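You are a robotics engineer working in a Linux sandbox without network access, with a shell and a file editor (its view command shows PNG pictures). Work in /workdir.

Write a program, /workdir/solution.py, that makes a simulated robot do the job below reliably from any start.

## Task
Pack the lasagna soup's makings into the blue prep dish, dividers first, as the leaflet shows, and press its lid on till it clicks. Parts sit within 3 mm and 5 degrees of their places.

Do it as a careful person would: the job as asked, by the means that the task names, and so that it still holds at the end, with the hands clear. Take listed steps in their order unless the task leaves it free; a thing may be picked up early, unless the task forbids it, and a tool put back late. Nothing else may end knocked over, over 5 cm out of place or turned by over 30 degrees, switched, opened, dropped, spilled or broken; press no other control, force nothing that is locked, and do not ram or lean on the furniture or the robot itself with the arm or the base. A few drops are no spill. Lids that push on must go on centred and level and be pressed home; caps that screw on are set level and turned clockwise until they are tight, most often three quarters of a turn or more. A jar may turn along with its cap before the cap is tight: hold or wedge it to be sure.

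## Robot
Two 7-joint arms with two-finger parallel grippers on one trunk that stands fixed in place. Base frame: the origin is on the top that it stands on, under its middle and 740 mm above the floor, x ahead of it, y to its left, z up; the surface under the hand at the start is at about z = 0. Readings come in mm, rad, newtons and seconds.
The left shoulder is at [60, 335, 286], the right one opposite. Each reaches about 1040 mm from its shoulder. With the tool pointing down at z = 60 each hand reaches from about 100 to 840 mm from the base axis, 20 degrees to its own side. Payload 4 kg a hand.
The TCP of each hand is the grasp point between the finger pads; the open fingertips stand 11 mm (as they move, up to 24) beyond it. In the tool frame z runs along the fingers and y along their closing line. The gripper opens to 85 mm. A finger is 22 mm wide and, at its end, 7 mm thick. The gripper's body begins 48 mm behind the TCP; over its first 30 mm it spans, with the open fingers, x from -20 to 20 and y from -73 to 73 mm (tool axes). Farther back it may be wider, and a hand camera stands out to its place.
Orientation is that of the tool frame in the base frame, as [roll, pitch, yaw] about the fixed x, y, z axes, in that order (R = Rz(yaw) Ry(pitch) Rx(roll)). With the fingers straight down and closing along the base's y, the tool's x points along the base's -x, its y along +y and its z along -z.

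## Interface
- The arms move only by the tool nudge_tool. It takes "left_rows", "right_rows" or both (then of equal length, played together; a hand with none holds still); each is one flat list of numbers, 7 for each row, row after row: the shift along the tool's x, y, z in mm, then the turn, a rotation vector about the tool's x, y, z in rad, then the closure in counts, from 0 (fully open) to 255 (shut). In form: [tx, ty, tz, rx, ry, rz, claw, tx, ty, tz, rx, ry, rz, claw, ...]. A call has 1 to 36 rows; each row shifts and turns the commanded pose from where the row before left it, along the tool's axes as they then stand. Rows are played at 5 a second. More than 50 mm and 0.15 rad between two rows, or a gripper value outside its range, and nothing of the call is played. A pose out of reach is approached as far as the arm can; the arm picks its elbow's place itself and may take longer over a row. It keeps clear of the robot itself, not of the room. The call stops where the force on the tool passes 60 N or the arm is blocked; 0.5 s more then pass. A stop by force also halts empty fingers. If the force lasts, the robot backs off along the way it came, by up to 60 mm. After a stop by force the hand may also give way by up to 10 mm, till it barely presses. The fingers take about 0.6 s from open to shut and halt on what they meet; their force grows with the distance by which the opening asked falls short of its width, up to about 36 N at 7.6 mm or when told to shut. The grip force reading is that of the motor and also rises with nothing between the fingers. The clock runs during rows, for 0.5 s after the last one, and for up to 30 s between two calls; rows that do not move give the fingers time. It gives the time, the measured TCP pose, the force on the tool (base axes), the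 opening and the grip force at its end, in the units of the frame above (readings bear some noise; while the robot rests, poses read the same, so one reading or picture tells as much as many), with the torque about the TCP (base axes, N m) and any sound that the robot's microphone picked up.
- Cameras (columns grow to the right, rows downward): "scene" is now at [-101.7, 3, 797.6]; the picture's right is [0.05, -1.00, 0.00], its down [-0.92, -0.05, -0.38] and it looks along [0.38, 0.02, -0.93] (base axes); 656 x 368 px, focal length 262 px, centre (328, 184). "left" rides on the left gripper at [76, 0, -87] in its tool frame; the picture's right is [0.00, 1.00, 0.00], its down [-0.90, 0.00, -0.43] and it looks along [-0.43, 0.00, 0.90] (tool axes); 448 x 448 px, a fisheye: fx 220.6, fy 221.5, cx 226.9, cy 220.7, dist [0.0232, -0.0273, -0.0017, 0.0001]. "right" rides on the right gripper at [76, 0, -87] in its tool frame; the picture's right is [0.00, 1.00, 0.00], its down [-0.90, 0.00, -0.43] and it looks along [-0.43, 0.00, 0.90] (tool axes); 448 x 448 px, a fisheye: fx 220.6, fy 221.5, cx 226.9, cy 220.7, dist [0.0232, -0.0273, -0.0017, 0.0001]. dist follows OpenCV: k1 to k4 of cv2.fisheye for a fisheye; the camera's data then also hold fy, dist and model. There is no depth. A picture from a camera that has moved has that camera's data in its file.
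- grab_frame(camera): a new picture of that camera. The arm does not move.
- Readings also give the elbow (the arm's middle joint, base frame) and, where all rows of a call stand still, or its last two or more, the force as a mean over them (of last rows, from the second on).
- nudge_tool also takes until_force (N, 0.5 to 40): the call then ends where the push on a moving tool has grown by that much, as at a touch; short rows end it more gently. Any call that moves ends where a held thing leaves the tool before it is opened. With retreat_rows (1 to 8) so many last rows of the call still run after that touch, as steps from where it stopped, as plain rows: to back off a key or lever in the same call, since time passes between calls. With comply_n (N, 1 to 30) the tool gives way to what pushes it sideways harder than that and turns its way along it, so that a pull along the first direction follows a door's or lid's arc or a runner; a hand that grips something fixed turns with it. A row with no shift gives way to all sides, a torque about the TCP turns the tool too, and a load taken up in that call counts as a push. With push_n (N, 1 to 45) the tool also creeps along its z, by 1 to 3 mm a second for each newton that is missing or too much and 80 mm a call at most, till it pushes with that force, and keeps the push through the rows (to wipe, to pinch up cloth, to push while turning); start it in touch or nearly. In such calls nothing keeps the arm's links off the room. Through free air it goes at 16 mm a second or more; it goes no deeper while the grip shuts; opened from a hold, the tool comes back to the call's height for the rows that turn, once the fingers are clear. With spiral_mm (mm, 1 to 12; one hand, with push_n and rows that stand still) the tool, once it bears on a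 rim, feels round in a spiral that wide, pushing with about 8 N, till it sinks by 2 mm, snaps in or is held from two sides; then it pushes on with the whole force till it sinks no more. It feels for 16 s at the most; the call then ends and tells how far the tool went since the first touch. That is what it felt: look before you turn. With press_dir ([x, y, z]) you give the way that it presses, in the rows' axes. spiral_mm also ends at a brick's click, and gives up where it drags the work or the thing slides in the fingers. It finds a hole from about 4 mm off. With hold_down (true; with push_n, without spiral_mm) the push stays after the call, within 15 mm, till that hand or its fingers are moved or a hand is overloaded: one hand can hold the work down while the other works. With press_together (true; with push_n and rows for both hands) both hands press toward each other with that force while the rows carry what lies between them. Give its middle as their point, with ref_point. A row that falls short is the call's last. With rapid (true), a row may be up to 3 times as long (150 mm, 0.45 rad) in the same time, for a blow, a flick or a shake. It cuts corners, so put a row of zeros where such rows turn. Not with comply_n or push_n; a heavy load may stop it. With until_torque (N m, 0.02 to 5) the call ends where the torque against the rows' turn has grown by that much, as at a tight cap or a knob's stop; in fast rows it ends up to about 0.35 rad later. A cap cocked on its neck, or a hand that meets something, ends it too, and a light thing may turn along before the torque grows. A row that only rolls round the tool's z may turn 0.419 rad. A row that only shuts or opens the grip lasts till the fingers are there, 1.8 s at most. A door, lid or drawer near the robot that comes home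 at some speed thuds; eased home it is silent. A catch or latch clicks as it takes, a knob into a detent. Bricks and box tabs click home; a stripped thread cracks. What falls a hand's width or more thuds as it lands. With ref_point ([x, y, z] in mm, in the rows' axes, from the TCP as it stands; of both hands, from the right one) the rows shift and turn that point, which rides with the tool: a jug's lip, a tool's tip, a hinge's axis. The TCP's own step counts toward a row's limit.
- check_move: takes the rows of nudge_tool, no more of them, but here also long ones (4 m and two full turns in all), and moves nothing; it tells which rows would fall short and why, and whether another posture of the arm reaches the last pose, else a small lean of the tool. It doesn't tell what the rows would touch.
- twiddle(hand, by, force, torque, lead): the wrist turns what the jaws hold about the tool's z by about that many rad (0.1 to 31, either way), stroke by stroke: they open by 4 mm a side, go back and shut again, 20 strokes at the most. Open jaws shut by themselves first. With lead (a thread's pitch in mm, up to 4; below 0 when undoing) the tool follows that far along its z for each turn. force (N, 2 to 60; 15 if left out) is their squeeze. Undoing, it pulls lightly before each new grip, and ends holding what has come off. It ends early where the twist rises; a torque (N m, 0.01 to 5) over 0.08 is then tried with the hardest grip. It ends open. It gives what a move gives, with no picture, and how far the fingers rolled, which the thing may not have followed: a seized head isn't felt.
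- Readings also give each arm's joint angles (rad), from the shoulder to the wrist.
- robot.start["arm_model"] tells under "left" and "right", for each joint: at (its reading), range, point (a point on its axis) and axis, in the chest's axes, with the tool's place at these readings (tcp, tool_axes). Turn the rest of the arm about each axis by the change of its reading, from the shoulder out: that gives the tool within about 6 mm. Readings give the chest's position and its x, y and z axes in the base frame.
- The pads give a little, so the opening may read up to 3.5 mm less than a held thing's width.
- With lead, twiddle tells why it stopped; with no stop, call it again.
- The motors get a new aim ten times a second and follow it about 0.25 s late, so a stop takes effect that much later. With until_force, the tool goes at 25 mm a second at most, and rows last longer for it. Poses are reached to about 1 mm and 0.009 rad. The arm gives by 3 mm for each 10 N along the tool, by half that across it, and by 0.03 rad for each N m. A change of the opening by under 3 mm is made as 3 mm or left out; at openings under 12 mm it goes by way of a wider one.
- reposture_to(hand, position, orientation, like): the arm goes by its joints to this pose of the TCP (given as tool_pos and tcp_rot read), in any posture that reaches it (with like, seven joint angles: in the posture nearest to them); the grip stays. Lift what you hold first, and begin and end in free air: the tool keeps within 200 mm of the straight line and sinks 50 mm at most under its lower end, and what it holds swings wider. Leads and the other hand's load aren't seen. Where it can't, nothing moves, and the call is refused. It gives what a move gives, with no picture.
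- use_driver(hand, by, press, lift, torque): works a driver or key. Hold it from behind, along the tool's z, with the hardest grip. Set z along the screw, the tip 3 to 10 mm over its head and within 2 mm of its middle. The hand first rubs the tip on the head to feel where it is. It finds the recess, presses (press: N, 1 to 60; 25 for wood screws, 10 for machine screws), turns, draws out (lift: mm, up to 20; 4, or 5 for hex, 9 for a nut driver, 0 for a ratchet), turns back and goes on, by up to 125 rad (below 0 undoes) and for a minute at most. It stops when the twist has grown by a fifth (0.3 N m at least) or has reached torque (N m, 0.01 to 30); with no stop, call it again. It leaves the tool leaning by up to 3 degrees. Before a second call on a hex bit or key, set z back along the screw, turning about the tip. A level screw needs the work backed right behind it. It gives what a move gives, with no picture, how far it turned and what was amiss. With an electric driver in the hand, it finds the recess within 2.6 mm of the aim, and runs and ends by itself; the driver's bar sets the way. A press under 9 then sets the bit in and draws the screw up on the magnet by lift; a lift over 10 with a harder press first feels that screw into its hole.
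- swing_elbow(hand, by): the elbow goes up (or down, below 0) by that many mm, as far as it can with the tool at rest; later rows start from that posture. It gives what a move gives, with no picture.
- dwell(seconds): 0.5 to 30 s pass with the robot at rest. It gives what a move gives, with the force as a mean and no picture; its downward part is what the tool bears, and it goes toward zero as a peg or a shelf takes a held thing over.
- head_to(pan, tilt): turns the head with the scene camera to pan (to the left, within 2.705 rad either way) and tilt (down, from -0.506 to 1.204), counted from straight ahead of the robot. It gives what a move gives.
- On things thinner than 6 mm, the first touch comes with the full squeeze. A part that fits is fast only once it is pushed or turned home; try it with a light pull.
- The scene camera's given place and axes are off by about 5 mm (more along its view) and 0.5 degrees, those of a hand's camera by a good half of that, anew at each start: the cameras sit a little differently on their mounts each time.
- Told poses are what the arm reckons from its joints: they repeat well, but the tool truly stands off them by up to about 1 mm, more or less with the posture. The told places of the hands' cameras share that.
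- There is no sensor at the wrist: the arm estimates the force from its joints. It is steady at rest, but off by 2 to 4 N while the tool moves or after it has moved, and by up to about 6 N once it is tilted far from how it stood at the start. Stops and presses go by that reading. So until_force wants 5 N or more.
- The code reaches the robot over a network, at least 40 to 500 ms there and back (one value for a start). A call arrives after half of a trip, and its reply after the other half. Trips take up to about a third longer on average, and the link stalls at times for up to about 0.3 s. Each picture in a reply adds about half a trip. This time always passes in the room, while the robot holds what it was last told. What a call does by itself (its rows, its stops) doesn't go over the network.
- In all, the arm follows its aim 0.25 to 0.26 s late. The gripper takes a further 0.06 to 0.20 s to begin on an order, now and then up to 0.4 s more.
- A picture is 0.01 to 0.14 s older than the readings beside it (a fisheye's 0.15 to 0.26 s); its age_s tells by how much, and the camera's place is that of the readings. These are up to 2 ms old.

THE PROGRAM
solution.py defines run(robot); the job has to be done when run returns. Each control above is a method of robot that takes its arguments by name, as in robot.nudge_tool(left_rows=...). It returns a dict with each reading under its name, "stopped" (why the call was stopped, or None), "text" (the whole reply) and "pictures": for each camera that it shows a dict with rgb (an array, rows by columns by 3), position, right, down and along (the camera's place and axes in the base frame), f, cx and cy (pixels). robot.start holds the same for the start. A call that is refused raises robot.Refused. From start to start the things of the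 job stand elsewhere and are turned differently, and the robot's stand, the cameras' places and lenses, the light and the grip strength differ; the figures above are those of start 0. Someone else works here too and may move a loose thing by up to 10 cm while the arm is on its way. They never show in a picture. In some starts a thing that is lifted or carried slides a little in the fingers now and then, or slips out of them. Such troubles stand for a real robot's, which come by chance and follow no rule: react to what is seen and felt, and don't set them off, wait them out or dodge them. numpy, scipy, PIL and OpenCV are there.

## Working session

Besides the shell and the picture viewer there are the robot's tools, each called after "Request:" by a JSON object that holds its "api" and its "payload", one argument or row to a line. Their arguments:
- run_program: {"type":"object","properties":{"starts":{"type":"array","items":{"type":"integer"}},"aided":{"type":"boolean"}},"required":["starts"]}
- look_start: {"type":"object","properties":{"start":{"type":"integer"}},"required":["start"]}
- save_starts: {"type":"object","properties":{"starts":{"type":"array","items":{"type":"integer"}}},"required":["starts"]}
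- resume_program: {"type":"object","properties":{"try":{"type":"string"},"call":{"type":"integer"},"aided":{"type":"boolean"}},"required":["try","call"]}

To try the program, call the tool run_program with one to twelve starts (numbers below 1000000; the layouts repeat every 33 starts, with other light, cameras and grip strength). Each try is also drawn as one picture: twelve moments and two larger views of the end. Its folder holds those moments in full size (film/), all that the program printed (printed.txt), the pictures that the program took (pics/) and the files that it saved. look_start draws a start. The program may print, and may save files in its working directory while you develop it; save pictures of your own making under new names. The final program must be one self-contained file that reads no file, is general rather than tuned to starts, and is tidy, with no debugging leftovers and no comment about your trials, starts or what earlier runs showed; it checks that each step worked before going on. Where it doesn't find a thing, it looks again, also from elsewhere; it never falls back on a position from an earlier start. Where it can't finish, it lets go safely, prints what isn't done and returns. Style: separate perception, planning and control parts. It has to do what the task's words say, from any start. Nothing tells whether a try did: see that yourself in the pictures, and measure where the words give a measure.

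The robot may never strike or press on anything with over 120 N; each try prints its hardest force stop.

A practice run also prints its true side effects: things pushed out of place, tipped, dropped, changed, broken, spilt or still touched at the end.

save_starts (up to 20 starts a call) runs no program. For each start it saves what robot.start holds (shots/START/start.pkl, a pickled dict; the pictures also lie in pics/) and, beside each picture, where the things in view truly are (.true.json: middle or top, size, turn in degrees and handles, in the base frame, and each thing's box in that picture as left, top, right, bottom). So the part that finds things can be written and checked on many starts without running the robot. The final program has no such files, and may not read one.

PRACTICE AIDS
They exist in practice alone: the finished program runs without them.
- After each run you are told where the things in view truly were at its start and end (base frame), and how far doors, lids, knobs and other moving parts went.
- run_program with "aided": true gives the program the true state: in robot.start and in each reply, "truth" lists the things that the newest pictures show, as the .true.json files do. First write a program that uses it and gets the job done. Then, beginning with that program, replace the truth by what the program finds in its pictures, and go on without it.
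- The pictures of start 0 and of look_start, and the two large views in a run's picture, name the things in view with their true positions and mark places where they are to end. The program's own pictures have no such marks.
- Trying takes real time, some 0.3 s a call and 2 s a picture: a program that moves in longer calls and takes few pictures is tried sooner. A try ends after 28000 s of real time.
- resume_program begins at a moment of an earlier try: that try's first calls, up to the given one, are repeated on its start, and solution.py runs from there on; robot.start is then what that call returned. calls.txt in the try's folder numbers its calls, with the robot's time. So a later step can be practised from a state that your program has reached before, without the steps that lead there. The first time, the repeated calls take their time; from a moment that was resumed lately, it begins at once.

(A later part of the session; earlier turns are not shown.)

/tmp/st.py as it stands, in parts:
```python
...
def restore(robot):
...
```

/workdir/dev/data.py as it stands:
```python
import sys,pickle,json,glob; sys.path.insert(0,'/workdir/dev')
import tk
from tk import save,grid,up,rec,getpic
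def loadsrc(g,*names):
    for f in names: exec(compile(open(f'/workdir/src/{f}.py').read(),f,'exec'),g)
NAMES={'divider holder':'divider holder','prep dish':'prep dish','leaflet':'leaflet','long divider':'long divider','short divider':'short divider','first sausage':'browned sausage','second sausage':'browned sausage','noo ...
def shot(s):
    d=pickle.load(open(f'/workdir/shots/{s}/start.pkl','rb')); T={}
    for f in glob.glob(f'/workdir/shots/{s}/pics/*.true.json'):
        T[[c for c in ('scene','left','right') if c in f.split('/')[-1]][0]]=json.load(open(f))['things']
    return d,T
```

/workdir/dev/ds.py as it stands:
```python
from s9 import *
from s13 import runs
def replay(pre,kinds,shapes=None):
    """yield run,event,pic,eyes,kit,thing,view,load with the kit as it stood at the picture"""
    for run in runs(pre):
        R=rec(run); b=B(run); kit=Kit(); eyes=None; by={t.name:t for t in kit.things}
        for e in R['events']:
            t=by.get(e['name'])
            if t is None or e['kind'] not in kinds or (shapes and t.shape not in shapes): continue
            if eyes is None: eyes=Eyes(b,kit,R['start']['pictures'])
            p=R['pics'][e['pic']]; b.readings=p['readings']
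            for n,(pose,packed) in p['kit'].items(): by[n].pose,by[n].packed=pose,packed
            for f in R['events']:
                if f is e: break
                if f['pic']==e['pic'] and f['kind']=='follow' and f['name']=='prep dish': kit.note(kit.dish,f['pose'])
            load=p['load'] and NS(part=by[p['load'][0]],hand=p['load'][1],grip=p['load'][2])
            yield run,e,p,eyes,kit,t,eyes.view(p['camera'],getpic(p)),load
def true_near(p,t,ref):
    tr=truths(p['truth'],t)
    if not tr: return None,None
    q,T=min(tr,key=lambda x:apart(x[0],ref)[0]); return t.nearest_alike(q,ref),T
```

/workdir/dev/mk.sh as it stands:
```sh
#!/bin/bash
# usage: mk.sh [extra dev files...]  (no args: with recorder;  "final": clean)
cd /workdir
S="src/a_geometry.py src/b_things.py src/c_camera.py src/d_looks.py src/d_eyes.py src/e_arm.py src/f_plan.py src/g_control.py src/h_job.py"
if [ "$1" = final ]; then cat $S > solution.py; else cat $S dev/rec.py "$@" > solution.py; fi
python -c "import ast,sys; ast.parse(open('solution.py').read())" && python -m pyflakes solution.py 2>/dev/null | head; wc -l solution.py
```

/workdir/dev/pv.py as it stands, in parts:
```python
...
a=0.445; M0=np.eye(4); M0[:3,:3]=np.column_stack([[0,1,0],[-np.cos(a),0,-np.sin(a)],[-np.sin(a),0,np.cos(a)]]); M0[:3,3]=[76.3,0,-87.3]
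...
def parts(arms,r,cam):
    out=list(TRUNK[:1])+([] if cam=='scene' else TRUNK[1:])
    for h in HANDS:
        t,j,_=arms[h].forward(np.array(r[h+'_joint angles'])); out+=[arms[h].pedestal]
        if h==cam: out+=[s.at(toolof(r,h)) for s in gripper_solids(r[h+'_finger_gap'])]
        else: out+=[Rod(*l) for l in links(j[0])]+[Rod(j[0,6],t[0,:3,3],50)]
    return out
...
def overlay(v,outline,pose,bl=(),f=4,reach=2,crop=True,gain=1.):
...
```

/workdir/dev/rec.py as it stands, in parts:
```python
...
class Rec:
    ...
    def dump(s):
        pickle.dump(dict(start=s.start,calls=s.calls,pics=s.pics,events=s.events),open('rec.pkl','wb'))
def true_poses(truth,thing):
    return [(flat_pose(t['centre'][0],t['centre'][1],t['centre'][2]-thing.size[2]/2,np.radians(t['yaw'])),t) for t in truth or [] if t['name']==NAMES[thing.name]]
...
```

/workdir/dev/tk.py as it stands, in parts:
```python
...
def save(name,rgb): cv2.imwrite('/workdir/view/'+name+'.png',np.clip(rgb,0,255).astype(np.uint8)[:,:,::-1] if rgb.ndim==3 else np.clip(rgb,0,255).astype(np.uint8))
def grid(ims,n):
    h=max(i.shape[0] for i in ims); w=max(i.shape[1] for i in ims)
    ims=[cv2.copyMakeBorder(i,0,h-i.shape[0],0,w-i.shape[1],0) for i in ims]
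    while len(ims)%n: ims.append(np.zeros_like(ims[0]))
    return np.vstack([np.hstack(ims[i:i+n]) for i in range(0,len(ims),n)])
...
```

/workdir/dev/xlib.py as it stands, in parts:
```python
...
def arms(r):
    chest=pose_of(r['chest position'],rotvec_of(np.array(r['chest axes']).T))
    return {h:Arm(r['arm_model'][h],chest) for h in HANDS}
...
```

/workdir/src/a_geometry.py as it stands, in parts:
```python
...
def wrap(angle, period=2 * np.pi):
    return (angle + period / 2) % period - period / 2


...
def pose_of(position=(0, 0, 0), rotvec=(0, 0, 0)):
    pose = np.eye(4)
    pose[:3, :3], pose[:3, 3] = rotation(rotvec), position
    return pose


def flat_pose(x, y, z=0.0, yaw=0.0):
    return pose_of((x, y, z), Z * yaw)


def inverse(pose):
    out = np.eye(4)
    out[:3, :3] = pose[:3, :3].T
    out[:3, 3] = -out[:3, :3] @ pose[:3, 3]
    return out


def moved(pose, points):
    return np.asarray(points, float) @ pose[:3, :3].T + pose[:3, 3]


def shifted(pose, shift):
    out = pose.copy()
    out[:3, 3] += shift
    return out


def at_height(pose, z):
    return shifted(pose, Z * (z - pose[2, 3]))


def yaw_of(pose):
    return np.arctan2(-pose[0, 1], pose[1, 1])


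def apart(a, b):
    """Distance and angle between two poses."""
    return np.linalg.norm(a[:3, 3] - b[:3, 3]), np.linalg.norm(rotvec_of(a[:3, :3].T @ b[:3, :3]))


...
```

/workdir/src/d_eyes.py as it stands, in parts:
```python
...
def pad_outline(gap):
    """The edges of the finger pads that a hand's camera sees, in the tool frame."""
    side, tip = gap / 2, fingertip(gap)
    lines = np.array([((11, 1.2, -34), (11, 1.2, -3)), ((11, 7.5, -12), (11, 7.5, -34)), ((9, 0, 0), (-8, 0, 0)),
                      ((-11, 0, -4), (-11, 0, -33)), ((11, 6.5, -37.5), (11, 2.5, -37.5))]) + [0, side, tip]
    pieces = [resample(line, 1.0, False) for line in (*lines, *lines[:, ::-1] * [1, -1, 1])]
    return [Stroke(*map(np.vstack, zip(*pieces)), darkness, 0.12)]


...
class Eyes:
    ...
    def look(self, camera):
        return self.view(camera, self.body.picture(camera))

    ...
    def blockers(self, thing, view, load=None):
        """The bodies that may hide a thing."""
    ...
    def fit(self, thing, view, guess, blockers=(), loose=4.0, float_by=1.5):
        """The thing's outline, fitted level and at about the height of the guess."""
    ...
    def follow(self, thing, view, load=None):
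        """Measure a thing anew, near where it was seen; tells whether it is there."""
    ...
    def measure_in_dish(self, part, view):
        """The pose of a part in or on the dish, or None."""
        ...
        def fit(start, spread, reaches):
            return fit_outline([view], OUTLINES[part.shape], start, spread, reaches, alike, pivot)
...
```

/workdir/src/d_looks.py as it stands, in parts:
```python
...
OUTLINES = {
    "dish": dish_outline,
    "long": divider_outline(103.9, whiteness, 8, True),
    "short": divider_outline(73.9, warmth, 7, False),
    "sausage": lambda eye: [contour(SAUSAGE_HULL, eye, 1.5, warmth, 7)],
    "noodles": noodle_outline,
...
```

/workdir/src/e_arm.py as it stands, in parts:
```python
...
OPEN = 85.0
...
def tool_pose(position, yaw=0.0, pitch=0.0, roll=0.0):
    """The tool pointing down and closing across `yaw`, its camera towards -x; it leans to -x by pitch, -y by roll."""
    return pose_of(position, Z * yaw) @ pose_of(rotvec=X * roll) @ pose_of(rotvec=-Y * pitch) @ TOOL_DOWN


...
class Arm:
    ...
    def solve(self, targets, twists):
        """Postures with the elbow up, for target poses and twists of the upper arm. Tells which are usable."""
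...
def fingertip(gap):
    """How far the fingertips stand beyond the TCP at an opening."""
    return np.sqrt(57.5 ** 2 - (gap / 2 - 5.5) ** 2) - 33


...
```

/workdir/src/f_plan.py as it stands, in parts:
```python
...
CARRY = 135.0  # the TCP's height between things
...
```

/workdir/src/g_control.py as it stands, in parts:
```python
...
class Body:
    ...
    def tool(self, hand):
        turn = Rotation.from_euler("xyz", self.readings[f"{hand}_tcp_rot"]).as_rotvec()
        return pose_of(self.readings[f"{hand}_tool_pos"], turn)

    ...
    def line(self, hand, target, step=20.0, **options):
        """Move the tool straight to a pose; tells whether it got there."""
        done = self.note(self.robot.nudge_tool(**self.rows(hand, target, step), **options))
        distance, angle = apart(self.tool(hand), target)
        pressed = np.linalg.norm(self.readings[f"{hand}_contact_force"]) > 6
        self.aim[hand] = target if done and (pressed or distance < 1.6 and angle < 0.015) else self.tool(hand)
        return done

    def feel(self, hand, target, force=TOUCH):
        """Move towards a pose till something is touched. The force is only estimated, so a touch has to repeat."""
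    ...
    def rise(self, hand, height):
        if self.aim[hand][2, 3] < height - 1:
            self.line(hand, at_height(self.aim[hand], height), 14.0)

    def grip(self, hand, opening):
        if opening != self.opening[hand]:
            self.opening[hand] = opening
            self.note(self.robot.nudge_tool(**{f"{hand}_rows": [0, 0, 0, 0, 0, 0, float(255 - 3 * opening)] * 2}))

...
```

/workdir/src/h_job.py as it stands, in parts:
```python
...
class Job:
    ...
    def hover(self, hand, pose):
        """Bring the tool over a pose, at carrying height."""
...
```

```bash
cd /workdir/dev; cat s13.py | head -40; python s13.py 031 noodles 2>&1 | cut -c1-220 | head -40
```

```text
from pv import *
import os
kit=Kit(); by={t.name:t for t in kit.things}
def runs(pre): return sorted((os.path.basename(d) for p in pre.split(',') for d in glob.glob(f'/workdir/runs/{p}_*')),key=lambda r:int(r.split('start')[1]))
if __name__=='__main__':
  for name in sys.argv[2:]:
    t=by[name]; print(name)
    for run in runs(sys.argv[1]):
        R=rec(run); ev=[e for e in R['events'] if e['name']==name]
        for a,b in zip(ev,ev[1:]):
            if a['kind']=='measure_grip' and b['kind']=='measure_in_dish' and a['result'] is not None:
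                p,p2=R['pics'][a['pic']],R['pics'][b['pic']]; D=truths(p['truth'],kit.dish)[0][0]; G=inverse(D@t.place); h=p['camera']
                tool=toolof(p['readings'],h); est=tool@inverse(a['result']); De=[e for e in R['events'] if e['pic']==a['pic'] and e['kind']=='follow'][0]['pose']
                def c(T,ref): x=min((x for _,x in truths(T,t)),key=lambda x:np.linalg.norm(x['centre']-ref[:3,3])); return moved(G,x['centre'])-[0,0,t.size[2]/2],x['tilt']
                rel=[(kw,r) for n,kw,r in R['calls'][p['call']:p2['call']] if n=='nudge_tool']
                print(run[-7:],h[0],'cam',np.sign((G@tool)[0,0]),'grip',a['result'][:3,3].round(1),'est',(moved(inverse(De@t.place)@est,[0,0,t.size[2]/2])-[0,0,t.size[2]/2]).round(1),'true',c(p['truth'],est)[0].round(1),c(p['truth'],est)[1],'low',c(rel[1][1]['truth'],est)[0].round(1),'end',c(p2['truth'],D@t.place)[0][:2].round(1),'seen',None if b['result'] is None else (G@b['result'])[:3,3].round(1))
Traceback (most recent call last):
  File "/workdir/dev/s13.py", line 7, in <module>
    t=by[name]; print(name)
      ~~^^^^^^
KeyError: 'noodles'
```

```bash
cd /workdir/dev; python s13.py 030,031 "noodle bundle" 2>&1 | cut -c1-220 | head -40
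```

```text
noodle bundle
_start8 r cam -1.0 grip [-0.6  0.6 38.8] est [ 0.1  0.5 58.7] true [ 0.7  0.7 60. ] 1 low [ 0.7  0.7 31. ] end [ 4.8 -9.1] seen None
start10 l cam -1.0 grip [20.3 -1.1 37.2] est [ 1.  -0.4 59.2] true [ 2.1 -2.6 58. ] 0 low [ 0.9 -1.8 30. ] end [ 3.1 -2.4] seen [ 3.3 -2.1  0. ]
start12 l cam 1.0 grip [-14.4  -0.3  40.8] est [-1.6 -0.3 59.1] true [ 2.  -0.2 61. ] 1 low [ 4.  -0.3 32. ] end [ 4.9 -0.3] seen [4.6 0.  0. ]
start16 r cam 1.0 grip [20.1  1.1 37.1] est [-0.2  0.3 59.4] true [-0.6 -1.5 59. ] 0 low [-0.6 -1.5 31. ] end [-1.8 -0.8] seen [-1.4 -1.1  0. ]
start18 r cam 1.0 grip [ 0.2  1.7 37.2] est [ 0.1  0.3 58.6] true [-1.6 -1.3 58. ] 0 low [-1.6 -1.3 31. ] end [-1.6 -1.3] seen [-0.7 -0.3 -0. ]
start19 l cam 1.0 grip [ 0.2 -0.7 39. ] est [ 0.1 -0.7 59.1] true [-0.2  0.1 60. ] 0 low [-1.2  0.2 30. ] end [-1.2  0.2] seen [-0.1 -0.1 -0. ]
start20 r cam -1.0 grip [-0.4 -0.3 38.2] est [-0.2  0.7 59.4] true [ 0.5  0.9 60. ] 0 low [ 0.3 -0.1 31. ] end [ 0.3 -0.1] seen [ 0.2 -0.4 -0. ]
start21 l cam -1.0 grip [ 0.3 -0.1 39.2] est [ 0.1  0.4 58.9] true [-0.2 -0.2 61. ] 1 low [ 1.2 -0.2 31. ] end [ 0.5 -0.9] seen [ 1.1 -0.8  0. ]
start22 l cam -1.0 grip [ 1.8 -0.9 36.7] est [-0.2 -0.1 58.8] true [ 0. -2. 59.] 0 low [-0. -1. 33.] end [-0. -1.] seen [-0.5 -1.6  0. ]
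start23 r cam 1.0 grip [27.   0.1 38.5] est [ 0.   0.3 59.3] true [ 1.1  0.6 62. ] 2 low [ 1.2 -0.4 35. ] end [-0.8 -0.5] seen [0.5 0.1 0. ]
start24 l cam 1.0 grip [ 0.6 -0.2 38.8] est [-0.4  0.2 59.3] true [-0.9  0.3 61. ] 1 low [-2.2  0.8 31. ] end [-1.3  1.2] seen [-1.4  1.2  0. ]
start25 r cam 1.0 grip [ 0.1 -1.  37.1] est [ 0.7  0.6 59.1] true [-0.4  1.2 58. ] 0 low [-0.4  0.2 30. ] end [-1.4  0.3] seen [-2.1  1.2  0. ]
start26 l cam -1.0 grip [-34.4   0.   36.1] est [ 0.8 -0.3 58.6] true [-1.1  0.9 60. ] 0 low [-1.1  0.9 33. ] end [-5.2  0.3] seen [-5.2  0.8  0. ]
```

```bash
cd /workdir/dev; python - <<'E'
from pv import *
R=rec('030_start16')
for i,p in enumerate(R['pics']): print(i,p['call'],p['camera'][0],p['load'] and p['load'][0][:7],sum(v[1] for v in p['kit'].values()),end=' | ')
E
sed -n 1,3p ../runs/030_start16/calls.txt | cut -c1-200; cat mks.sh
```

```text
0 5 s None 0 | 1 9 r None 0 | 2 17 l None 0 | 3 20 l None 0 | 4 25 l long di 0 | 5 29 l long di 0 | 6 38 l None 1 | 7 44 l None 1 | 8 47 l None 1 | 9 52 l short d 1 | 10 56 l short d 1 | 11 65 l None 2 | 12 70 l None 2 | 13 73 l None 2 | 14 78 l first s 2 | 15 82 l first s 2 | 16 88 l None 3 | 17 93 l None 3 | 18 96 l None 3 | 19 101 l second  3 | 20 105 l second  3 | 21 111 l None 4 | 22 120 r None 4 | 23 123 r None 4 | 24 129 r noodle  4 | 25 133 r noodle  4 | 26 139 r None 5 | 27 144 r None 5 | 28 147 r None 5 | 29 152 r onion t 5 | 30 156 r onion t 5 | 31 162 r None 6 | 32 168 r None 6 | 33 171 r None 6 | 34 177 r spinach 6 | 35 181 r spinach 6 | 36 187 r None 7 | 37 190 r None 7 | 38 198 l None 7 | 39 201 l None 7 | 40 207 l lid 7 | 41 211 l lid 7 | 42 219 l None 8 | 1 2.9 s reposture_to
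2 5.6 s reposture_to
3 8.4 s reposture_to
#!/bin/bash
cd /workdir; cat src/a_geometry.py src/b_things.py src/c_camera.py dev/stub.py src/e_arm.py src/f_plan.py src/g_control.py src/h_job.py dev/rec.py > solution.py
```

```bash
cd /workdir/dev; python state.py 030_start16 138 > /tmp/st.py; cat > x12.py <<'E'
def truth_in_dish(J,part):
    T=REC.truth; D=true_poses(T,J.kit.dish)[0][0]
    q,x=min(((inverse(D@part.place)@q,x) for q,x in true_poses(T,part)),key=lambda a:np.linalg.norm(a[0][:3,3]))
    return np.array([q[0,3],q[1,3],np.degrees(wrap(yaw_of(q),np.pi)),x['tilt']]).round(1),D[:2,3]
def run(robot):
    J=restore(robot); b=J.body; h='right'; kit=J.kit
    for t in kit.parts[:5]: t.pose,t.packed=kit.goal(t),True
    v=J.eyes.look(h); J.eyes.follow(kit.dish,v)
    for part,top,trials in ((kit.parts[4],26,[(5,0,0,2.5,0),(-5,0,0,2.5,0),(0,5,0,2.5,0),(0,-5,0,2.5,0),(0,0,6,2.5,0),(0,0,-6,2.5,0),(4,4,0,1.2,0),(-4,-4,0,4,0)]),
                     (kit.parts[3],27.4,[(5,0,0,2.5,0),(-5,0,0,2.5,0),(0,-3,0,2.5,0),(0,3,0,2.5,0),(0,-3,0,2.5,1),(0,3,0,2.5,1),(0,0,3,2.5,1),(0,0,-3,2.5,1),(0,-3,0,4,1),(0,3,0,4,1)])):
      for dx,dy,da,deep,zig in trials:
        t0,D0=truth_in_dish(J,part); seen=J.eyes.measure_in_dish(part,v)
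        goal=kit.goal(part); src=goal@flat_pose(t0[0],t0[1],0,np.radians(t0[2]))
        G=min([tool_pose((0,0,top-deep),a)@pose_of(-Z*fingertip(56)) for a in (np.pi/2,-np.pi/2)],key=lambda G:apart(src@G,b.tool(h))[1]+ (0 if b.arms[h].solve((at_height(src@G,135))[None],np.zeros(1))[1][0] else 9))
        b.grip(h,56); J.hover(h,src@G); b.feel(h,shifted(src@G,Z*(deep+2))); f0=np.array(b.readings[h+'_contact_force']); b.line(h,src@G,2); f1=np.array(b.readings[h+'_contact_force'])
        way=[flat_pose(dx,dy,0,np.radians(da))] if not zig else [flat_pose(dx*s+x,dy*s,0,np.radians(da*s)) for s,x in ((0.25,5),(0.75,-5),(1,0))]
        for w in way: b.line(h,src@w@G,2)
        f2=np.array(b.readings[h+'_contact_force'])
        b.rise(h,CARRY); b.grip(h,OPEN); v=J.eyes.look(h); t1,D1=truth_in_dish(J,part)
        print(part.shape,(dx,dy,da,deep,zig),'from',t0,'seen',None if seen is None else (inverse(goal)@seen)[:2,3].round(1),'moved',(t1-t0).round(1),'dish',D1-D0,'Fz',(f1-f0)[2].round(),(f2-f0).round())
    REC.dump()
E
./mk.sh /tmp/st.py dev/x12.py
```

```text
1791 solution.py
```

Request:
{"api": "resume_program", "payload": {
  "try": "030_start16",
  "call": 138,
  "aided": true
}}

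```text
start 16: the program ran to its end; ended at 537 s after 174 calls; force stops 0; side effects: none; picture: runs/032_start16/film.png
truly, at the start (base frame, mm): prep dish middle [300.0, 157.0, 29.0], turned 166.0 degrees; long divider middle [171.0, -115.0, 30.0], turned -91.0 degrees; short divider middle [123.0, -115.0, 30.0], turned -91.0 degrees; browned sausage middle [408.0, 423.0, 19.0], turned -67.0 degrees; browned sausage middle [455.0, 440.0, 19.0], turned -72.0 degrees; lasagna noodle bundle middle [-1.0, 169.0, 13.0], turned 84.0 degrees; onion tub middle [120.0, 175.0, 21.0], turned 153.0 degrees; spinach tub middle [283.0, 316.0, 21.0], turned -52.0 degrees; dish lid middle [299.0, -184.0, 17.0], turned 89.0 degrees; leaflet middle [603.0, 92.0, 133.0], turned -89.0 degrees; oblong plate middle [431.0, 432.0, 6.0], turned -70.0 degrees; divider holder middle [147.0, -115.0, 10.0], turned -91.0 degrees
truly, at the end (base frame, mm): prep dish middle [299.0, 157.0, 29.0], turned 166.0 degrees; long divider middle [299.0, 157.0, 30.0], turned 166.0 degrees; short divider middle [270.0, 164.0, 30.0], turned -104.0 degrees; browned sausage middle [323.0, 95.0, 20.0], turned 166.0 degrees; browned sausage middle [336.0, 123.0, 20.0], turned 165.0 degrees; lasagna noodle bundle middle [352.0, 191.0, 19.0], turned -14.0 degrees; onion tub middle [120.0, 175.0, 21.0], turned 153.0 degrees; spinach tub middle [283.0, 316.0, 21.0], turned -52.0 degrees; dish lid middle [299.0, -184.0, 17.0], turned 89.0 degrees; leaflet middle [603.0, 92.0, 133.0], turned -89.0 degrees; divider holder middle [147.0, -115.0, 10.0], turned -91.0 degrees; oblong plate middle [431.0, 432.0, 6.0], turned -70.0 degrees
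noodles (5, 0, 0, 2.5, 0) from [-1.8 -0.8  1.   0. ] seen [-1.3 -0.6] moved [ 1.2 -0.7  0.   0. ] dish [0. 0.] Fz 4.0 [ 2. -1.  4.]
noodles (-5, 0, 0, 2.5, 0) from [-0.6 -1.5  1.   0. ] seen [-0.7 -0.8] moved [-1.  -0.3  0.   0. ] dish [0. 0.] Fz 3.0 [-2. -0.  4.]
noodles (0, 5, 0, 2.5, 0) from [-1.6 -1.8  1.   0. ] seen [-2.  -0.9] moved [-0.7  3.  -1.   0. ] dish [0. 0.] Fz 4.0 [-0.  2.  3.]
noodles (0, -5, 0, 2.5, 0) from [-2.3  1.2  0.   0. ] seen [-2.1  1.1] moved [ 0.  -4.2  0.   0. ] dish [0. 0.] Fz 3.0 [-0. -2.  3.]
noodles (0, 0, 6, 2.5, 0) from [-2.3 -3.   0.   0. ] seen [-2.6 -2.4] moved [0. 0. 0. 0.] dish [0. 0.] Fz 4.0 [1. 3. 5.]
noodles (0, 0, -6, 2.5, 0) from [-2.3 -3.   0.   0. ] seen [-2.6 -2.4] moved [0. 0. 0. 0.] dish [0. 0.] Fz 3.0 [ 0. -2.  3.]
noodles (4, 4, 0, 1.2, 0) from [-2.3 -3.   0.   0. ] seen [-2.7 -2.4] moved [0. 0. 0. 0.] dish [0. 0.] Fz 0.0 [-2.  0.  1.]
noodles (-4, -4, 0, 4, 0) from [-2.3 -3.   0.   0. ] seen [-2.5 -2.7] moved [-2.9 -4.8  0.   0. ] dish [0. 0.] Fz 5.0 [-1. -1.  8.]
sausage (5, 0, 0, 2.5, 0) from [ 1.6 -0.1  0.   0. ] seen [2.3 0.9] moved [ 2.2 -0.5  0.   0. ] dish [0. 0.] Fz 3.0 [ 3. -1.  5.]
sausage (-5, 0, 0, 2.5, 0) from [ 3.8 -0.6  0.   0. ] seen [5.1 0.5] moved [-1.2  0.7  0.   0. ] dish [0. 0.] Fz 4.0 [-2.  0.  6.]
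sausage (0, -3, 0, 2.5, 0) from [2.6 0.1 0.  0. ] seen [3.  0.8] moved [0. 0. 0. 0.] dish [0. 0.] Fz 4.0 [-2. -1.  9.]
sausage (0, 3, 0, 2.5, 0) from [2.6 0.1 0.  0. ] seen [2.9 0.6] moved [0. 0. 0. 0.] dish [0. 0.] Fz 4.0 [1. 2. 5.]
sausage (0, -3, 0, 2.5, 1) from [2.6 0.1 0.  0. ] seen [2.9 0.6] moved [-1.5 -2.4  0.   0. ] dish [0. 0.] Fz 3.0 [1. 1. 6.]
sausage (0, 3, 0, 2.5, 1) from [ 1.1 -2.3  0.   0. ] seen [ 1.9 -1.6] moved [-1.4  1.7  0.   0. ] dish [0. 0.] Fz 2.0 [2. 0. 6.]
sausage (0, 0, 3, 2.5, 1) from [-0.3 -0.6  0.   0. ] seen [ 0.1 -0.1] moved [-2.9 -0.8  1.   0. ] dish [0. 0.] Fz 5.0 [2. 0. 8.]
sausage (0, 0, -3, 2.5, 1) from [-3.2 -1.4  1.   0. ] seen [-1.7 -0.1] moved [-3.2  0.3 -2.   0. ] dish [0. 0.] Fz 5.0 [ 1. -0.  7.]
sausage (0, -3, 0, 4, 1) from [-6.4 -1.1 -1.   0. ] seen [-5.2  0.1] moved [ 3.2 -0.3  0.   0. ] dish [0. 0.] Fz 6.0 [ 2. -2.  8.]
sausage (0, 3, 0, 4, 1) from [-3.2 -1.4 -1.   0. ] seen [-1.9 -0.4] moved [-2.9  3.4  0.   0. ] dish [0. 0.] Fz 4.0 [5. 0. 9.]
```

```bash
cd /workdir/dev; python - <<'E'
s=open('x12.py').read()
a=s.index('    for part,top,trials'); b=s.index('        t0,D0')
s=s[:a]+'''    N=[(5,0,0),(-5,0,0),(0,5,0),(0,-5,0),(0,0,6),(0,0,-6)]; S=[(5,0,0,0),(-5,0,0,0),(0,-4,0,0),(0,4,0,0),(0,-4,0,1),(0,4,0,1)]
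    for part,top,trials in ((kit.parts[4],26,[(*n,d,0,g) for d,g in ((7,56),(6,0)) for n in N]),
                     (kit.parts[3],27.4,[(*n[:3],d,n[3],g) for d,g in ((6,56),(5,0)) for n in S])):
      for dx,dy,da,deep,zig,gap in trials:
'''+s[b:]
s=s.replace('fingertip(56)','fingertip(gap)').replace('b.grip(h,56)','b.grip(h,gap)').replace('(dx,dy,da,deep,zig)','(dx,dy,da,deep,zig,gap)').replace("'seen',None if seen is None else (inverse(goal)@seen)[:2,3].round(1),","").replace("b.rise(h,CARRY); b.grip","g=b.gap(h); b.rise(h,CARRY); b.grip").replace("(f2-f0).round())","(f2-f0).round(),g)")
open('x12.py','w').write(s)
E
./mk.sh /tmp/st.py dev/x12.py
```

```text
1792 solution.py
```

Request:
{"api": "resume_program", "payload": {
  "try": "030_start16",
  "call": 138,
  "aided": true
}}

```text
start 16: the program ran to its end; ended at 611 s after 203 calls; force stops 0; side effects: none; picture: runs/033_start16/film.png
truly, at the start (base frame, mm): prep dish middle [300.0, 157.0, 29.0], turned 166.0 degrees; long divider middle [171.0, -115.0, 30.0], turned -91.0 degrees; short divider middle [123.0, -115.0, 30.0], turned -91.0 degrees; browned sausage middle [408.0, 423.0, 19.0], turned -67.0 degrees; browned sausage middle [455.0, 440.0, 19.0], turned -72.0 degrees; lasagna noodle bundle middle [-1.0, 169.0, 13.0], turned 84.0 degrees; onion tub middle [120.0, 175.0, 21.0], turned 153.0 degrees; spinach tub middle [283.0, 316.0, 21.0], turned -52.0 degrees; dish lid middle [299.0, -184.0, 17.0], turned 89.0 degrees; leaflet middle [603.0, 92.0, 133.0], turned -89.0 degrees; oblong plate middle [431.0, 432.0, 6.0], turned -70.0 degrees; divider holder middle [147.0, -115.0, 10.0], turned -91.0 degrees
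truly, at the end (base frame, mm): prep dish middle [299.0, 157.0, 29.0], turned 166.0 degrees; long divider middle [299.0, 157.0, 30.0], turned 166.0 degrees; short divider middle [270.0, 164.0, 30.0], turned -104.0 degrees; browned sausage middle [323.0, 96.0, 20.0], turned 166.0 degrees; browned sausage middle [335.0, 126.0, 20.0], turned 166.0 degrees; lasagna noodle bundle middle [350.0, 189.0, 19.0], turned -13.0 degrees; onion tub middle [120.0, 175.0, 21.0], turned 153.0 degrees; spinach tub middle [283.0, 316.0, 21.0], turned -52.0 degrees; dish lid middle [299.0, -184.0, 17.0], turned 89.0 degrees; leaflet middle [603.0, 92.0, 133.0], turned -89.0 degrees; divider holder middle [147.0, -115.0, 10.0], turned -91.0 degrees; oblong plate middle [431.0, 432.0, 6.0], turned -70.0 degrees
   0. ] moved [-0.7  3.   0.   0. ] dish [0. 0.] Fz 9.0 [2. 3. 7.] 56.4
noodles (0, -5, 0, 7, 0, 56) from [-2.3  1.2  1.   0. ] moved [ 0.  -4.2  0.   0. ] dish [0. 0.] Fz 8.0 [ 0. -4.  8.] 56.8
noodles (0, 0, 6, 7, 0, 56) from [-2.3 -3.   1.   0. ] moved [0. 0. 0. 0.] dish [0. 0.] Fz 7.0 [-1.  3.  7.] 56.4
noodles (0, 0, -6, 7, 0, 56) from [-2.3 -3.   1.   0. ] moved [0. 0. 0. 0.] dish [0. 0.] Fz 9.0 [1. 0. 7.] 56.8
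noodles (5, 0, 0, 6, 0, 0) from [-2.3 -3.   1.   0. ] moved [ 2.2 -0.4  0.   0. ] dish [0. 0.] Fz 7.0 [ 2. -2.  6.] 0.0
noodles (-5, 0, 0, 6, 0, 0) from [-0.1 -3.4  1.   0. ] moved [-2.9 -0.8  0.   0. ] dish [0. 0.] Fz 7.0 [-4. -0.  8.] 0.0
noodles (0, 5, 0, 6, 0, 0) from [-3.  -4.2  1.   0. ] moved [0.  4.1 0.  0. ] dish [0. 0.] Fz 8.0 [0. 3. 6.] 0.0
noodles (0, -5, 0, 6, 0, 0) from [-3.  -0.1  1.   0. ] moved [-1.  -4.3  0.   0. ] dish [0. 0.] Fz 8.0 [-0. -4.  9.] 0.0
noodles (0, 0, 6, 6, 0, 0) from [-4.  -4.4  1.   0. ] moved [0. 0. 0. 0.] dish [0. 0.] Fz 7.0 [-0. -1.  7.] 0.0
noodles (0, 0, -6, 6, 0, 0) from [-4.  -4.4  1.   0. ] moved [0. 0. 0. 0.] dish [0. 0.] Fz 9.0 [ 1. -1.  8.] 0.0
sausage (5, 0, 0, 6, 0, 56) from [ 1.9 -1.1  0.   0. ] moved [1.9 0.5 0.  0. ] dish [0. 0.] Fz 8.0 [ 4. -2.  8.] 56.8
sausage (-5, 0, 0, 6, 0, 56) from [ 3.8 -0.6  0.   0. ] moved [-1.2  0.7  0.   0. ] dish [0. 0.] Fz 9.0 [-4. -1.  9.] 56.8
sausage (0, -4, 0, 6, 0, 56) from [2.6 0.1 0.  0. ] moved [0. 0. 0. 0.] dish [0. 0.] Fz 8.0 [-2. -1.  9.] 56.4
sausage (0, 4, 0, 6, 0, 56) from [2.6 0.1 0.  0. ] moved [0. 0. 0. 0.] dish [0. 0.] Fz 7.0 [0. 2. 7.] 56.4
sausage (0, -4, 0, 6, 1, 56) from [2.6 0.1 0.  0. ] moved [-1.5 -2.4  0.   0. ] dish [0. 0.] Fz 10.0 [ 1. -3. 10.] 56.8
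sausage (0, 4, 0, 6, 1, 56) from [ 1.1 -2.3  0.   0. ] moved [-1.9  3.6  0.   0. ] dish [0. 0.] Fz 9.0 [4. 0. 7.] 56.8
sausage (5, 0, 0, 5, 0, 0) from [-0.8  1.3  0.   0. ] moved [4.1 0.  0.  0. ] dish [0. 0.] Fz 6.0 [ 2. -1.  6.] 0.0
sausage (-5, 0, 0, 5, 0, 0) from [3.3 1.3 0.  0. ] moved [-2.9 -0.7  0.   0. ] dish [0. 0.] Fz 6.0 [-3.  0.  6.] 0.0
sausage (0, -4, 0, 5, 0, 0) from [0.4 0.6 0.  0. ] moved [0. 0. 0. 0.] dish [0. 0.] Fz 6.0 [-0. -2.  8.] 0.0
sausage (0, 4, 0, 5, 0, 0) from [0.4 0.6 0.  0. ] moved [0. 0. 0. 0.] dish [0. 0.] Fz 7.0 [0. 2. 6.] 0.0
sausage (0, -4, 0, 5, 1, 0) from [0.4 0.6 0.  0. ] moved [-3.1 -3.9  0.   0. ] dish [0. 0.] Fz 9.0 [ 1. -2.  7.] 0.0
sausage (0, 4, 0, 5, 1, 0) from [-2.7 -3.3  0.   0. ] moved [-1.7  2.7  0.   0. ] dish [0. 0.] Fz 9.0 [4. 3. 6.] 0.0
```

```bash
cd /workdir/dev; cat > x13.py <<'E'
def truth_in_dish(J,part):
    T=REC.truth; D=true_poses(T,J.kit.dish)[0][0]
    q,x=min(((inverse(D@part.place)@q,x) for q,x in true_poses(T,part)),key=lambda a:np.linalg.norm(a[0][:3,3]))
    return np.array([q[0,3],q[1,3],np.degrees(wrap(yaw_of(q),np.pi)),x['tilt']]).round(1),D[:2,3]
def run(robot):
    J=restore(robot); b=J.body; h='right'; kit=J.kit
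    for t in kit.parts[:5]: t.pose,t.packed=kit.goal(t),True
    v=J.eyes.look(h); J.eyes.follow(kit.dish,v)
    N=[(4,6,0),(0,0,0),(-3,0,7),(0,0,0),(0,-5,-4),(0,0,0)]; S=[(-5,-5,0),(0,0,0),(3,3,0),(-3,-1,-4),(0,0,0)];S1=[(4,6,0),(0,0,0)]
    for part,top,trials in ((kit.parts[4],26,[(*n,a) for a in (0,np.pi/2) for n in N]),(kit.parts[3],27.4,[(*n,a) for a in (0,np.pi/2) for n in S]),(kit.parts[2],27.4,[(*n,0) for n in S1])):
      for x,y,yaw,a0 in trials:
        t0,D0=truth_in_dish(J,part); deep=5
        goal=kit.goal(part); src=goal@flat_pose(t0[0],t0[1],0,np.radians(t0[2]))
        G=min([tool_pose((0,0,top-deep),a)@pose_of(-Z*fingertip(0)) for a in (a0,a0+np.pi)],key=lambda G:apart(src@G,b.tool(h))[1]+ (0 if b.arms[h].solve((at_height(src@G,135))[None],np.zeros(1))[1][0] else 9))
        b.grip(h,0); J.hover(h,src@G); b.feel(h,shifted(src@G,Z*(deep+2))); f0=np.array(b.readings[h+'_contact_force']); b.line(h,src@G,2)
        n=int(max(abs(y-t0[1])/2.5,abs(yaw-t0[2])/2.5))+2; L=0.8 if a0==0 else 2.2
        way=[flat_pose(6*(-1)**(n-k+1),t0[1]+(y-t0[1])*min((k+0.5)/(n-0.5),1),0,np.radians(t0[2]+(yaw-t0[2])*min((k+0.5)/(n-0.5),1))) for k in range(n)]+[flat_pose(x-L,y,0,np.radians(yaw))]
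        for w in way: b.line(h,goal@w@G,3)
        f2=np.array(b.readings[h+'_contact_force'])
        b.rise(h,CARRY); b.grip(h,OPEN); v=J.eyes.look(h); t1,D1=truth_in_dish(J,part); seen=J.eyes.measure_in_dish(part,v)
        print(part.shape[:4],round(a0),'from',t0[:3],'to',(x,y,yaw),'miss',(t1-[x,y,yaw,0]).round(1),'seen-true',None if seen is None else ((inverse(goal)@seen)[:2,3]-t1[:2]).round(1),'dish',D1-D0,(f2-f0).round())
    REC.dump()
E
./mk.sh /tmp/st.py dev/x13.py
```

```text
1792 solution.py
```

Request:
{"api": "resume_program", "payload": {
  "try": "030_start16",
  "call": 138,
  "aided": true
}}

```text
start 16: the program ran to its end; ended at 771 s after 294 calls; force stops 0; side effects: none; picture: runs/034_start16/film.png
truly, at the start (base frame, mm): prep dish middle [300.0, 157.0, 29.0], turned 166.0 degrees; long divider middle [171.0, -115.0, 30.0], turned -91.0 degrees; short divider middle [123.0, -115.0, 30.0], turned -91.0 degrees; browned sausage middle [408.0, 423.0, 19.0], turned -67.0 degrees; browned sausage middle [455.0, 440.0, 19.0], turned -72.0 degrees; lasagna noodle bundle middle [-1.0, 169.0, 13.0], turned 84.0 degrees; onion tub middle [120.0, 175.0, 21.0], turned 153.0 degrees; spinach tub middle [283.0, 316.0, 21.0], turned -52.0 degrees; dish lid middle [299.0, -184.0, 17.0], turned 89.0 degrees; leaflet middle [603.0, 92.0, 133.0], turned -89.0 degrees; oblong plate middle [431.0, 432.0, 6.0], turned -70.0 degrees; divider holder middle [147.0, -115.0, 10.0], turned -91.0 degrees
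truly, at the end (base frame, mm): prep dish middle [300.0, 157.0, 29.0], turned 166.0 degrees; long divider middle [299.0, 158.0, 30.0], turned 166.0 degrees; short divider middle [270.0, 164.0, 30.0], turned -104.0 degrees; browned sausage middle [321.0, 97.0, 20.0], turned 166.0 degrees; browned sausage middle [334.0, 126.0, 20.0], turned 165.0 degrees; lasagna noodle bundle middle [345.0, 186.0, 19.0], turned -14.0 degrees; onion tub middle [120.0, 175.0, 21.0], turned 153.0 degrees; spinach tub middle [283.0, 316.0, 21.0], turned -52.0 degrees; dish lid middle [299.0, -184.0, 17.0], turned 89.0 degrees; leaflet middle [603.0, 92.0, 133.0], turned -89.0 degrees; divider holder middle [147.0, -115.0, 10.0], turned -91.0 degrees; oblong plate middle [431.0, 432.0, 6.0], turned -70.0 degrees
.  1. 10.]
nood 0 from [ 1.1 -0.1  1. ] to (0, 0, 0) miss [2.1 0.2 0.  0. ] seen-true [ 0.1 -0.2] dish [0. 0.] [-2.  1. 11.]
nood 0 from [2.1 0.2 0. ] to (0, -5, -4) miss [ 2.8 -1.8  6.   0. ] seen-true [-0.1  0.5] dish [0. 0.] [-5.  1. 10.]
nood 0 from [ 2.8 -6.8  2. ] to (0, 0, 0) miss [ 1.4 -1.   1.   0. ] seen-true [0.5 0.6] dish [0. 0.] [-2.  3. 10.]
   eyes measure_in_dish noodle bundle -> None pic 7
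nood 2 from [ 1.4 -1.   1. ] to (4, 6, 0) miss [ 0.  -1.2  1.   0. ] seen-true None dish [0. 0.] [-0.  0. 10.]
nood 2 from [4.  4.8 1. ] to (0, 0, 0) miss [ 0.4 -1.3  0.   0. ] seen-true [0.2 0.7] dish [0. 0.] [-2. -1.  8.]
nood 2 from [ 0.4 -1.3  0. ] to (-3, 0, 7) miss [ 3.1 -0.3 -5.   0. ] seen-true [-0.9  0.3] dish [1. 0.] [-2. -0. 11.]
nood 2 from [ 0.1 -0.3  2. ] to (0, 0, 0) miss [-0.8 -0.5  2.   0. ] seen-true [-0.9  0. ] dish [0. 0.] [-1.  1.  5.]
nood 2 from [-0.8 -0.5  2. ] to (0, -5, -4) miss [ 1.6 -1.1  5.   0. ] seen-true [-1.6  0.9] dish [0. 0.] [ 0. -0. 11.]
nood 2 from [ 1.6 -6.1  1. ] to (0, 0, 0) miss [ 1.4 -1.   0.   0. ] seen-true [-1.5  0. ] dish [0. 0.] [-2.  2. 11.]
saus 0 from [2.6 0.1 0. ] to (-5, -5, 0) miss [ 4. -1.  0.  0.] seen-true [0.  0.5] dish [0. 0.] [-4.  1. 11.]
saus 0 from [-1. -6.  0.] to (0, 0, 0) miss [ 0.9 -1.4  0.   0. ] seen-true [0.1 0.4] dish [0. 0.] [-5.  1.  6.]
saus 0 from [ 0.9 -1.4  0. ] to (3, 3, 0) miss [ 2.3 -1.2  0.   0. ] seen-true [-0.2  0.1] dish [0. 0.] [-1.  3. 11.]
saus 0 from [5.3 1.8 0. ] to (-3, -1, -4) miss [3.7 0.6 3.  0. ] seen-true [-0.3 -0.5] dish [0. 0.] [-4.  0.  6.]
saus 0 from [ 0.7 -0.4 -1. ] to (0, 0, 0) miss [ 0.9 -1.4  0.   0. ] seen-true [-0.1  0.5] dish [0. 0.] [-4.  1.  8.]
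saus 2 from [ 0.9 -1.4  0. ] to (-5, -5, 0) miss [ 2.7 -0.2  0.   0. ] seen-true [-0.1  1.2] dish [0. 0.] [-5.  0. 14.]
saus 2 from [-2.3 -5.2  0. ] to (0, 0, 0) miss [ 0.9 -1.4  0.   0. ] seen-true [-0.8  0.8] dish [0. 0.] [-1.  1.  7.]
saus 2 from [ 0.9 -1.4  0. ] to (3, 3, 0) miss [-0.9 -1.   0.   0. ] seen-true [0.2 1.2] dish [0. 0.] [-2.  2.  8.]
saus 2 from [2.1 2.  0. ] to (-3, -1, -4) miss [ 0.8 -0.1  2.   0. ] seen-true [-0.1  0.6] dish [0. 0.] [-2.  0.  5.]
saus 2 from [-2.2 -1.1 -2. ] to (0, 0, 0) miss [-1.5  0.1 -1.   0. ] seen-true [-0.6  0.5] dish [0. 0.] [-3.  1. 11.]
saus 0 from [0.7 0.6 0. ] to (4, 6, 0) miss [-1.1 -1.8  0.   0. ] seen-true [ 0.7 -1.2] dish [0. 0.] [2. 1. 7.]
saus 0 from [2.9 4.2 0. ] to (0, 0, 0) miss [ 3.1 -0.9  0.   0. ] seen-true [ 0.2 -0.5] dish [0. 0.] [-7.  3. 12.]
```

```bash
cd /workdir/dev; python - <<'E'
s=open('x13.py').read()
s=s.replace("N=[(4,6,0),(0,0,0),(-3,0,7),(0,0,0),(0,-5,-4),(0,0,0)]; S=[(-5,-5,0),(0,0,0),(3,3,0),(-3,-1,-4),(0,0,0)];S1=[(4,6,0),(0,0,0)]","N=[(4,5,0),(0,0,0),(-3,0,7),(0,0,0),(0,-2,-7),(0,0,0),(-5,0,0),(0,0,0)]; S=[(-5,-4,0),(0,0,0),(-3,-2,-4),(0,0,0)];S1=[(4,5,0),(0,0,0),(0,3,4),(0,0,0)]")
s=s.replace("for a in (0,np.pi/2)","for a in (np.pi/2,)").replace("[(*n,0) for n in S1]","[(*n,np.pi/2) for n in S1]").replace("fingertip(0)","fingertip(64)").replace("b.grip(h,0)","b.grip(h,64)").replace("L=0.8 if a0==0 else 2.2","L=3.5; yaw0=yaw; yaw+=np.clip(yaw-t0[2],-2.5,2.5)")
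s=s.replace("'to',(x,y,yaw),'miss',(t1-[x,y,yaw,0])","'to',(x,y,yaw0),'miss',(t1-[x,y,yaw0,0])").replace(",'dish',D1-D0,(f2-f0).round()","").replace("deep=5","deep=6")
open('x13.py','w').write(s)
E
./mk.sh /tmp/st.py dev/x13.py
```

```text
1792 solution.py
```

Request:
{"api": "resume_program", "payload": {
  "try": "030_start16",
  "call": 138,
  "aided": true
}}

```text
start 16: the program ran to its end; ended at 570 s after 186 calls; force stops 0; side effects: none; picture: runs/035_start16/film.png
truly, at the start (base frame, mm): prep dish middle [300.0, 157.0, 29.0], turned 166.0 degrees; long divider middle [171.0, -115.0, 30.0], turned -91.0 degrees; short divider middle [123.0, -115.0, 30.0], turned -91.0 degrees; browned sausage middle [408.0, 423.0, 19.0], turned -67.0 degrees; browned sausage middle [455.0, 440.0, 19.0], turned -72.0 degrees; lasagna noodle bundle middle [-1.0, 169.0, 13.0], turned 84.0 degrees; onion tub middle [120.0, 175.0, 21.0], turned 153.0 degrees; spinach tub middle [283.0, 316.0, 21.0], turned -52.0 degrees; dish lid middle [299.0, -184.0, 17.0], turned 89.0 degrees; leaflet middle [603.0, 92.0, 133.0], turned -89.0 degrees; oblong plate middle [431.0, 432.0, 6.0], turned -70.0 degrees; divider holder middle [147.0, -115.0, 10.0], turned -91.0 degrees
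truly, at the end (base frame, mm): prep dish middle [300.0, 157.0, 29.0], turned 166.0 degrees; long divider middle [299.0, 158.0, 30.0], turned 166.0 degrees; short divider middle [270.0, 164.0, 30.0], turned -104.0 degrees; browned sausage middle [325.0, 97.0, 20.0], turned 165.0 degrees; browned sausage middle [334.0, 127.0, 20.0], turned 167.0 degrees; lasagna noodle bundle middle [349.0, 186.0, 19.0], turned -14.0 degrees; onion tub middle [120.0, 175.0, 21.0], turned 153.0 degrees; spinach tub middle [283.0, 316.0, 21.0], turned -52.0 degrees; dish lid middle [299.0, -184.0, 17.0], turned 89.0 degrees; leaflet middle [603.0, 92.0, 133.0], turned -89.0 degrees; divider holder middle [147.0, -115.0, 10.0], turned -91.0 degrees; oblong plate middle [431.0, 432.0, 6.0], turned -70.0 degrees
   eyes measure_in_dish noodle bundle -> None pic 1
nood 2 from [-1.8 -0.8  1. ] to (4, 5, 0) miss [ 1.5 -1.9  0.   0. ] seen-true None
nood 2 from [5.5 3.1 0. ] to (0, 0, 0) miss [-1.8 -0.8  0.   0. ] seen-true [-0.8  0.6]
nood 2 from [-1.8 -0.8  0. ] to (-3, 0, 7) miss [-2.9 -0.8 -6.   0. ] seen-true [0.  0.5]
nood 2 from [-5.9 -0.8  1. ] to (0, 0, 0) miss [ 4.5 -1.3  1.   0. ] seen-true [-1.   1.1]
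nood 2 from [ 4.5 -1.3  1. ] to (0, -2, -7) miss [2.6 0.2 6.  0. ] seen-true [-0.1  0.2]
nood 2 from [ 2.6 -1.8 -1. ] to (0, 0, 0) miss [-1.6 -1.8  0.   0. ] seen-true [0.  0.4]
nood 2 from [-1.6 -1.8  0. ] to (-5, 0, 0) miss [ 1.  -0.3  0.   0. ] seen-true [-0.5  0.4]
nood 2 from [-4.  -0.3  0. ] to (0, 0, 0) miss [-3.5 -2.2  0.   0. ] seen-true [-0.1  0.7]
saus 2 from [ 1.6 -0.1  0. ] to (-5, -4, 0) miss [-1.6 -0.3  0.   0. ] seen-true [0.6 1.1]
saus 2 from [-6.6 -4.3  0. ] to (0, 0, 0) miss [-1.8 -3.1  0.   0. ] seen-true [0.6 1.3]
saus 2 from [-1.8 -3.1  0. ] to (-3, -2, -4) miss [ 0.3 -1.3  0.   0. ] seen-true [0.9 1. ]
saus 2 from [-2.7 -3.3 -4. ] to (0, 0, 0) miss [-3.2 -1.4  1.   0. ] seen-true [0.5 1.1]
saus 2 from [-0.  -0.6  0. ] to (4, 5, 0) miss [ 1.1 -1.3  0.   0. ] seen-true [1.3 0.1]
saus 2 from [5.1 3.7 0. ] to (0, 0, 0) miss [-1.  -0.9  0.   0. ] seen-true [0.5 0.8]
saus 2 from [-1.  -0.9  0. ] to (0, 3, 4) miss [-3.7 -1.4  1.   0. ] seen-true [1.5 0.1]
saus 2 from [-3.7  1.6  5. ] to (0, 0, 0) miss [-0.8 -1.8 -1.   0. ] seen-true [ 0.6 -0.1]
```

```bash
cd /workdir/dev; cat > v7.py <<'E'
from ds import *
loadsrc(globals(),'f_plan')
ims=[]
for run,e,p,eyes,kit,t,v,load in replay(sys.argv[1],['measure_in_dish'],sys.argv[2:]):
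    q,T=true_near(p,t,kit.goal(t))
    if q is None or apart(q,kit.goal(t))[0]>8: continue
    bl=eyes.blockers(t,v); f=eyes.fit(t,v,kit.goal(t),bl,3.0,0.02)
    if f.support<0.62:
        print(run,e['pic'],t.name,round(f.support,2),round(f.seen,2),'eye',moved(inverse(kit.goal(t)),v.eye).round())
        im=overlay(v,OUTLINES[t.shape],f.pose,bl,f=4,gain=1.2); s=380/max(im.shape[:2]); ims.append(cv2.resize(im,None,fx=s,fy=s))
save(grid(ims[:8],4))
E
python v7.py 031
```

```text
031_start19 43 spinach tub 0.55 1.0 eye [ -2.  97. 240.]
031_start20 16 first sausage 0.5 1.0 eye [ 91.   0. 205.]
031_start22 21 second sausage 0.57 1.0 eye [-88.  -1. 200.]
031_start23 42 first sausage 0.55 1.0 eye [ 38. -85. 244.]
031_start24 37 spinach tub 0.27 1.0 eye [  3.  93. 238.]
031_start25 43 second sausage 0.58 1.0 eye [ 41.   9. 241.]Traceback (most recent call last):
  File "/workdir/dev/v7.py", line 11, in <module>
    save(grid(ims[:8],4))
    ~~~~^^^^^^^^^^^^^^^^^
TypeError: save() missing 1 required positional argument: 'rgb'
```

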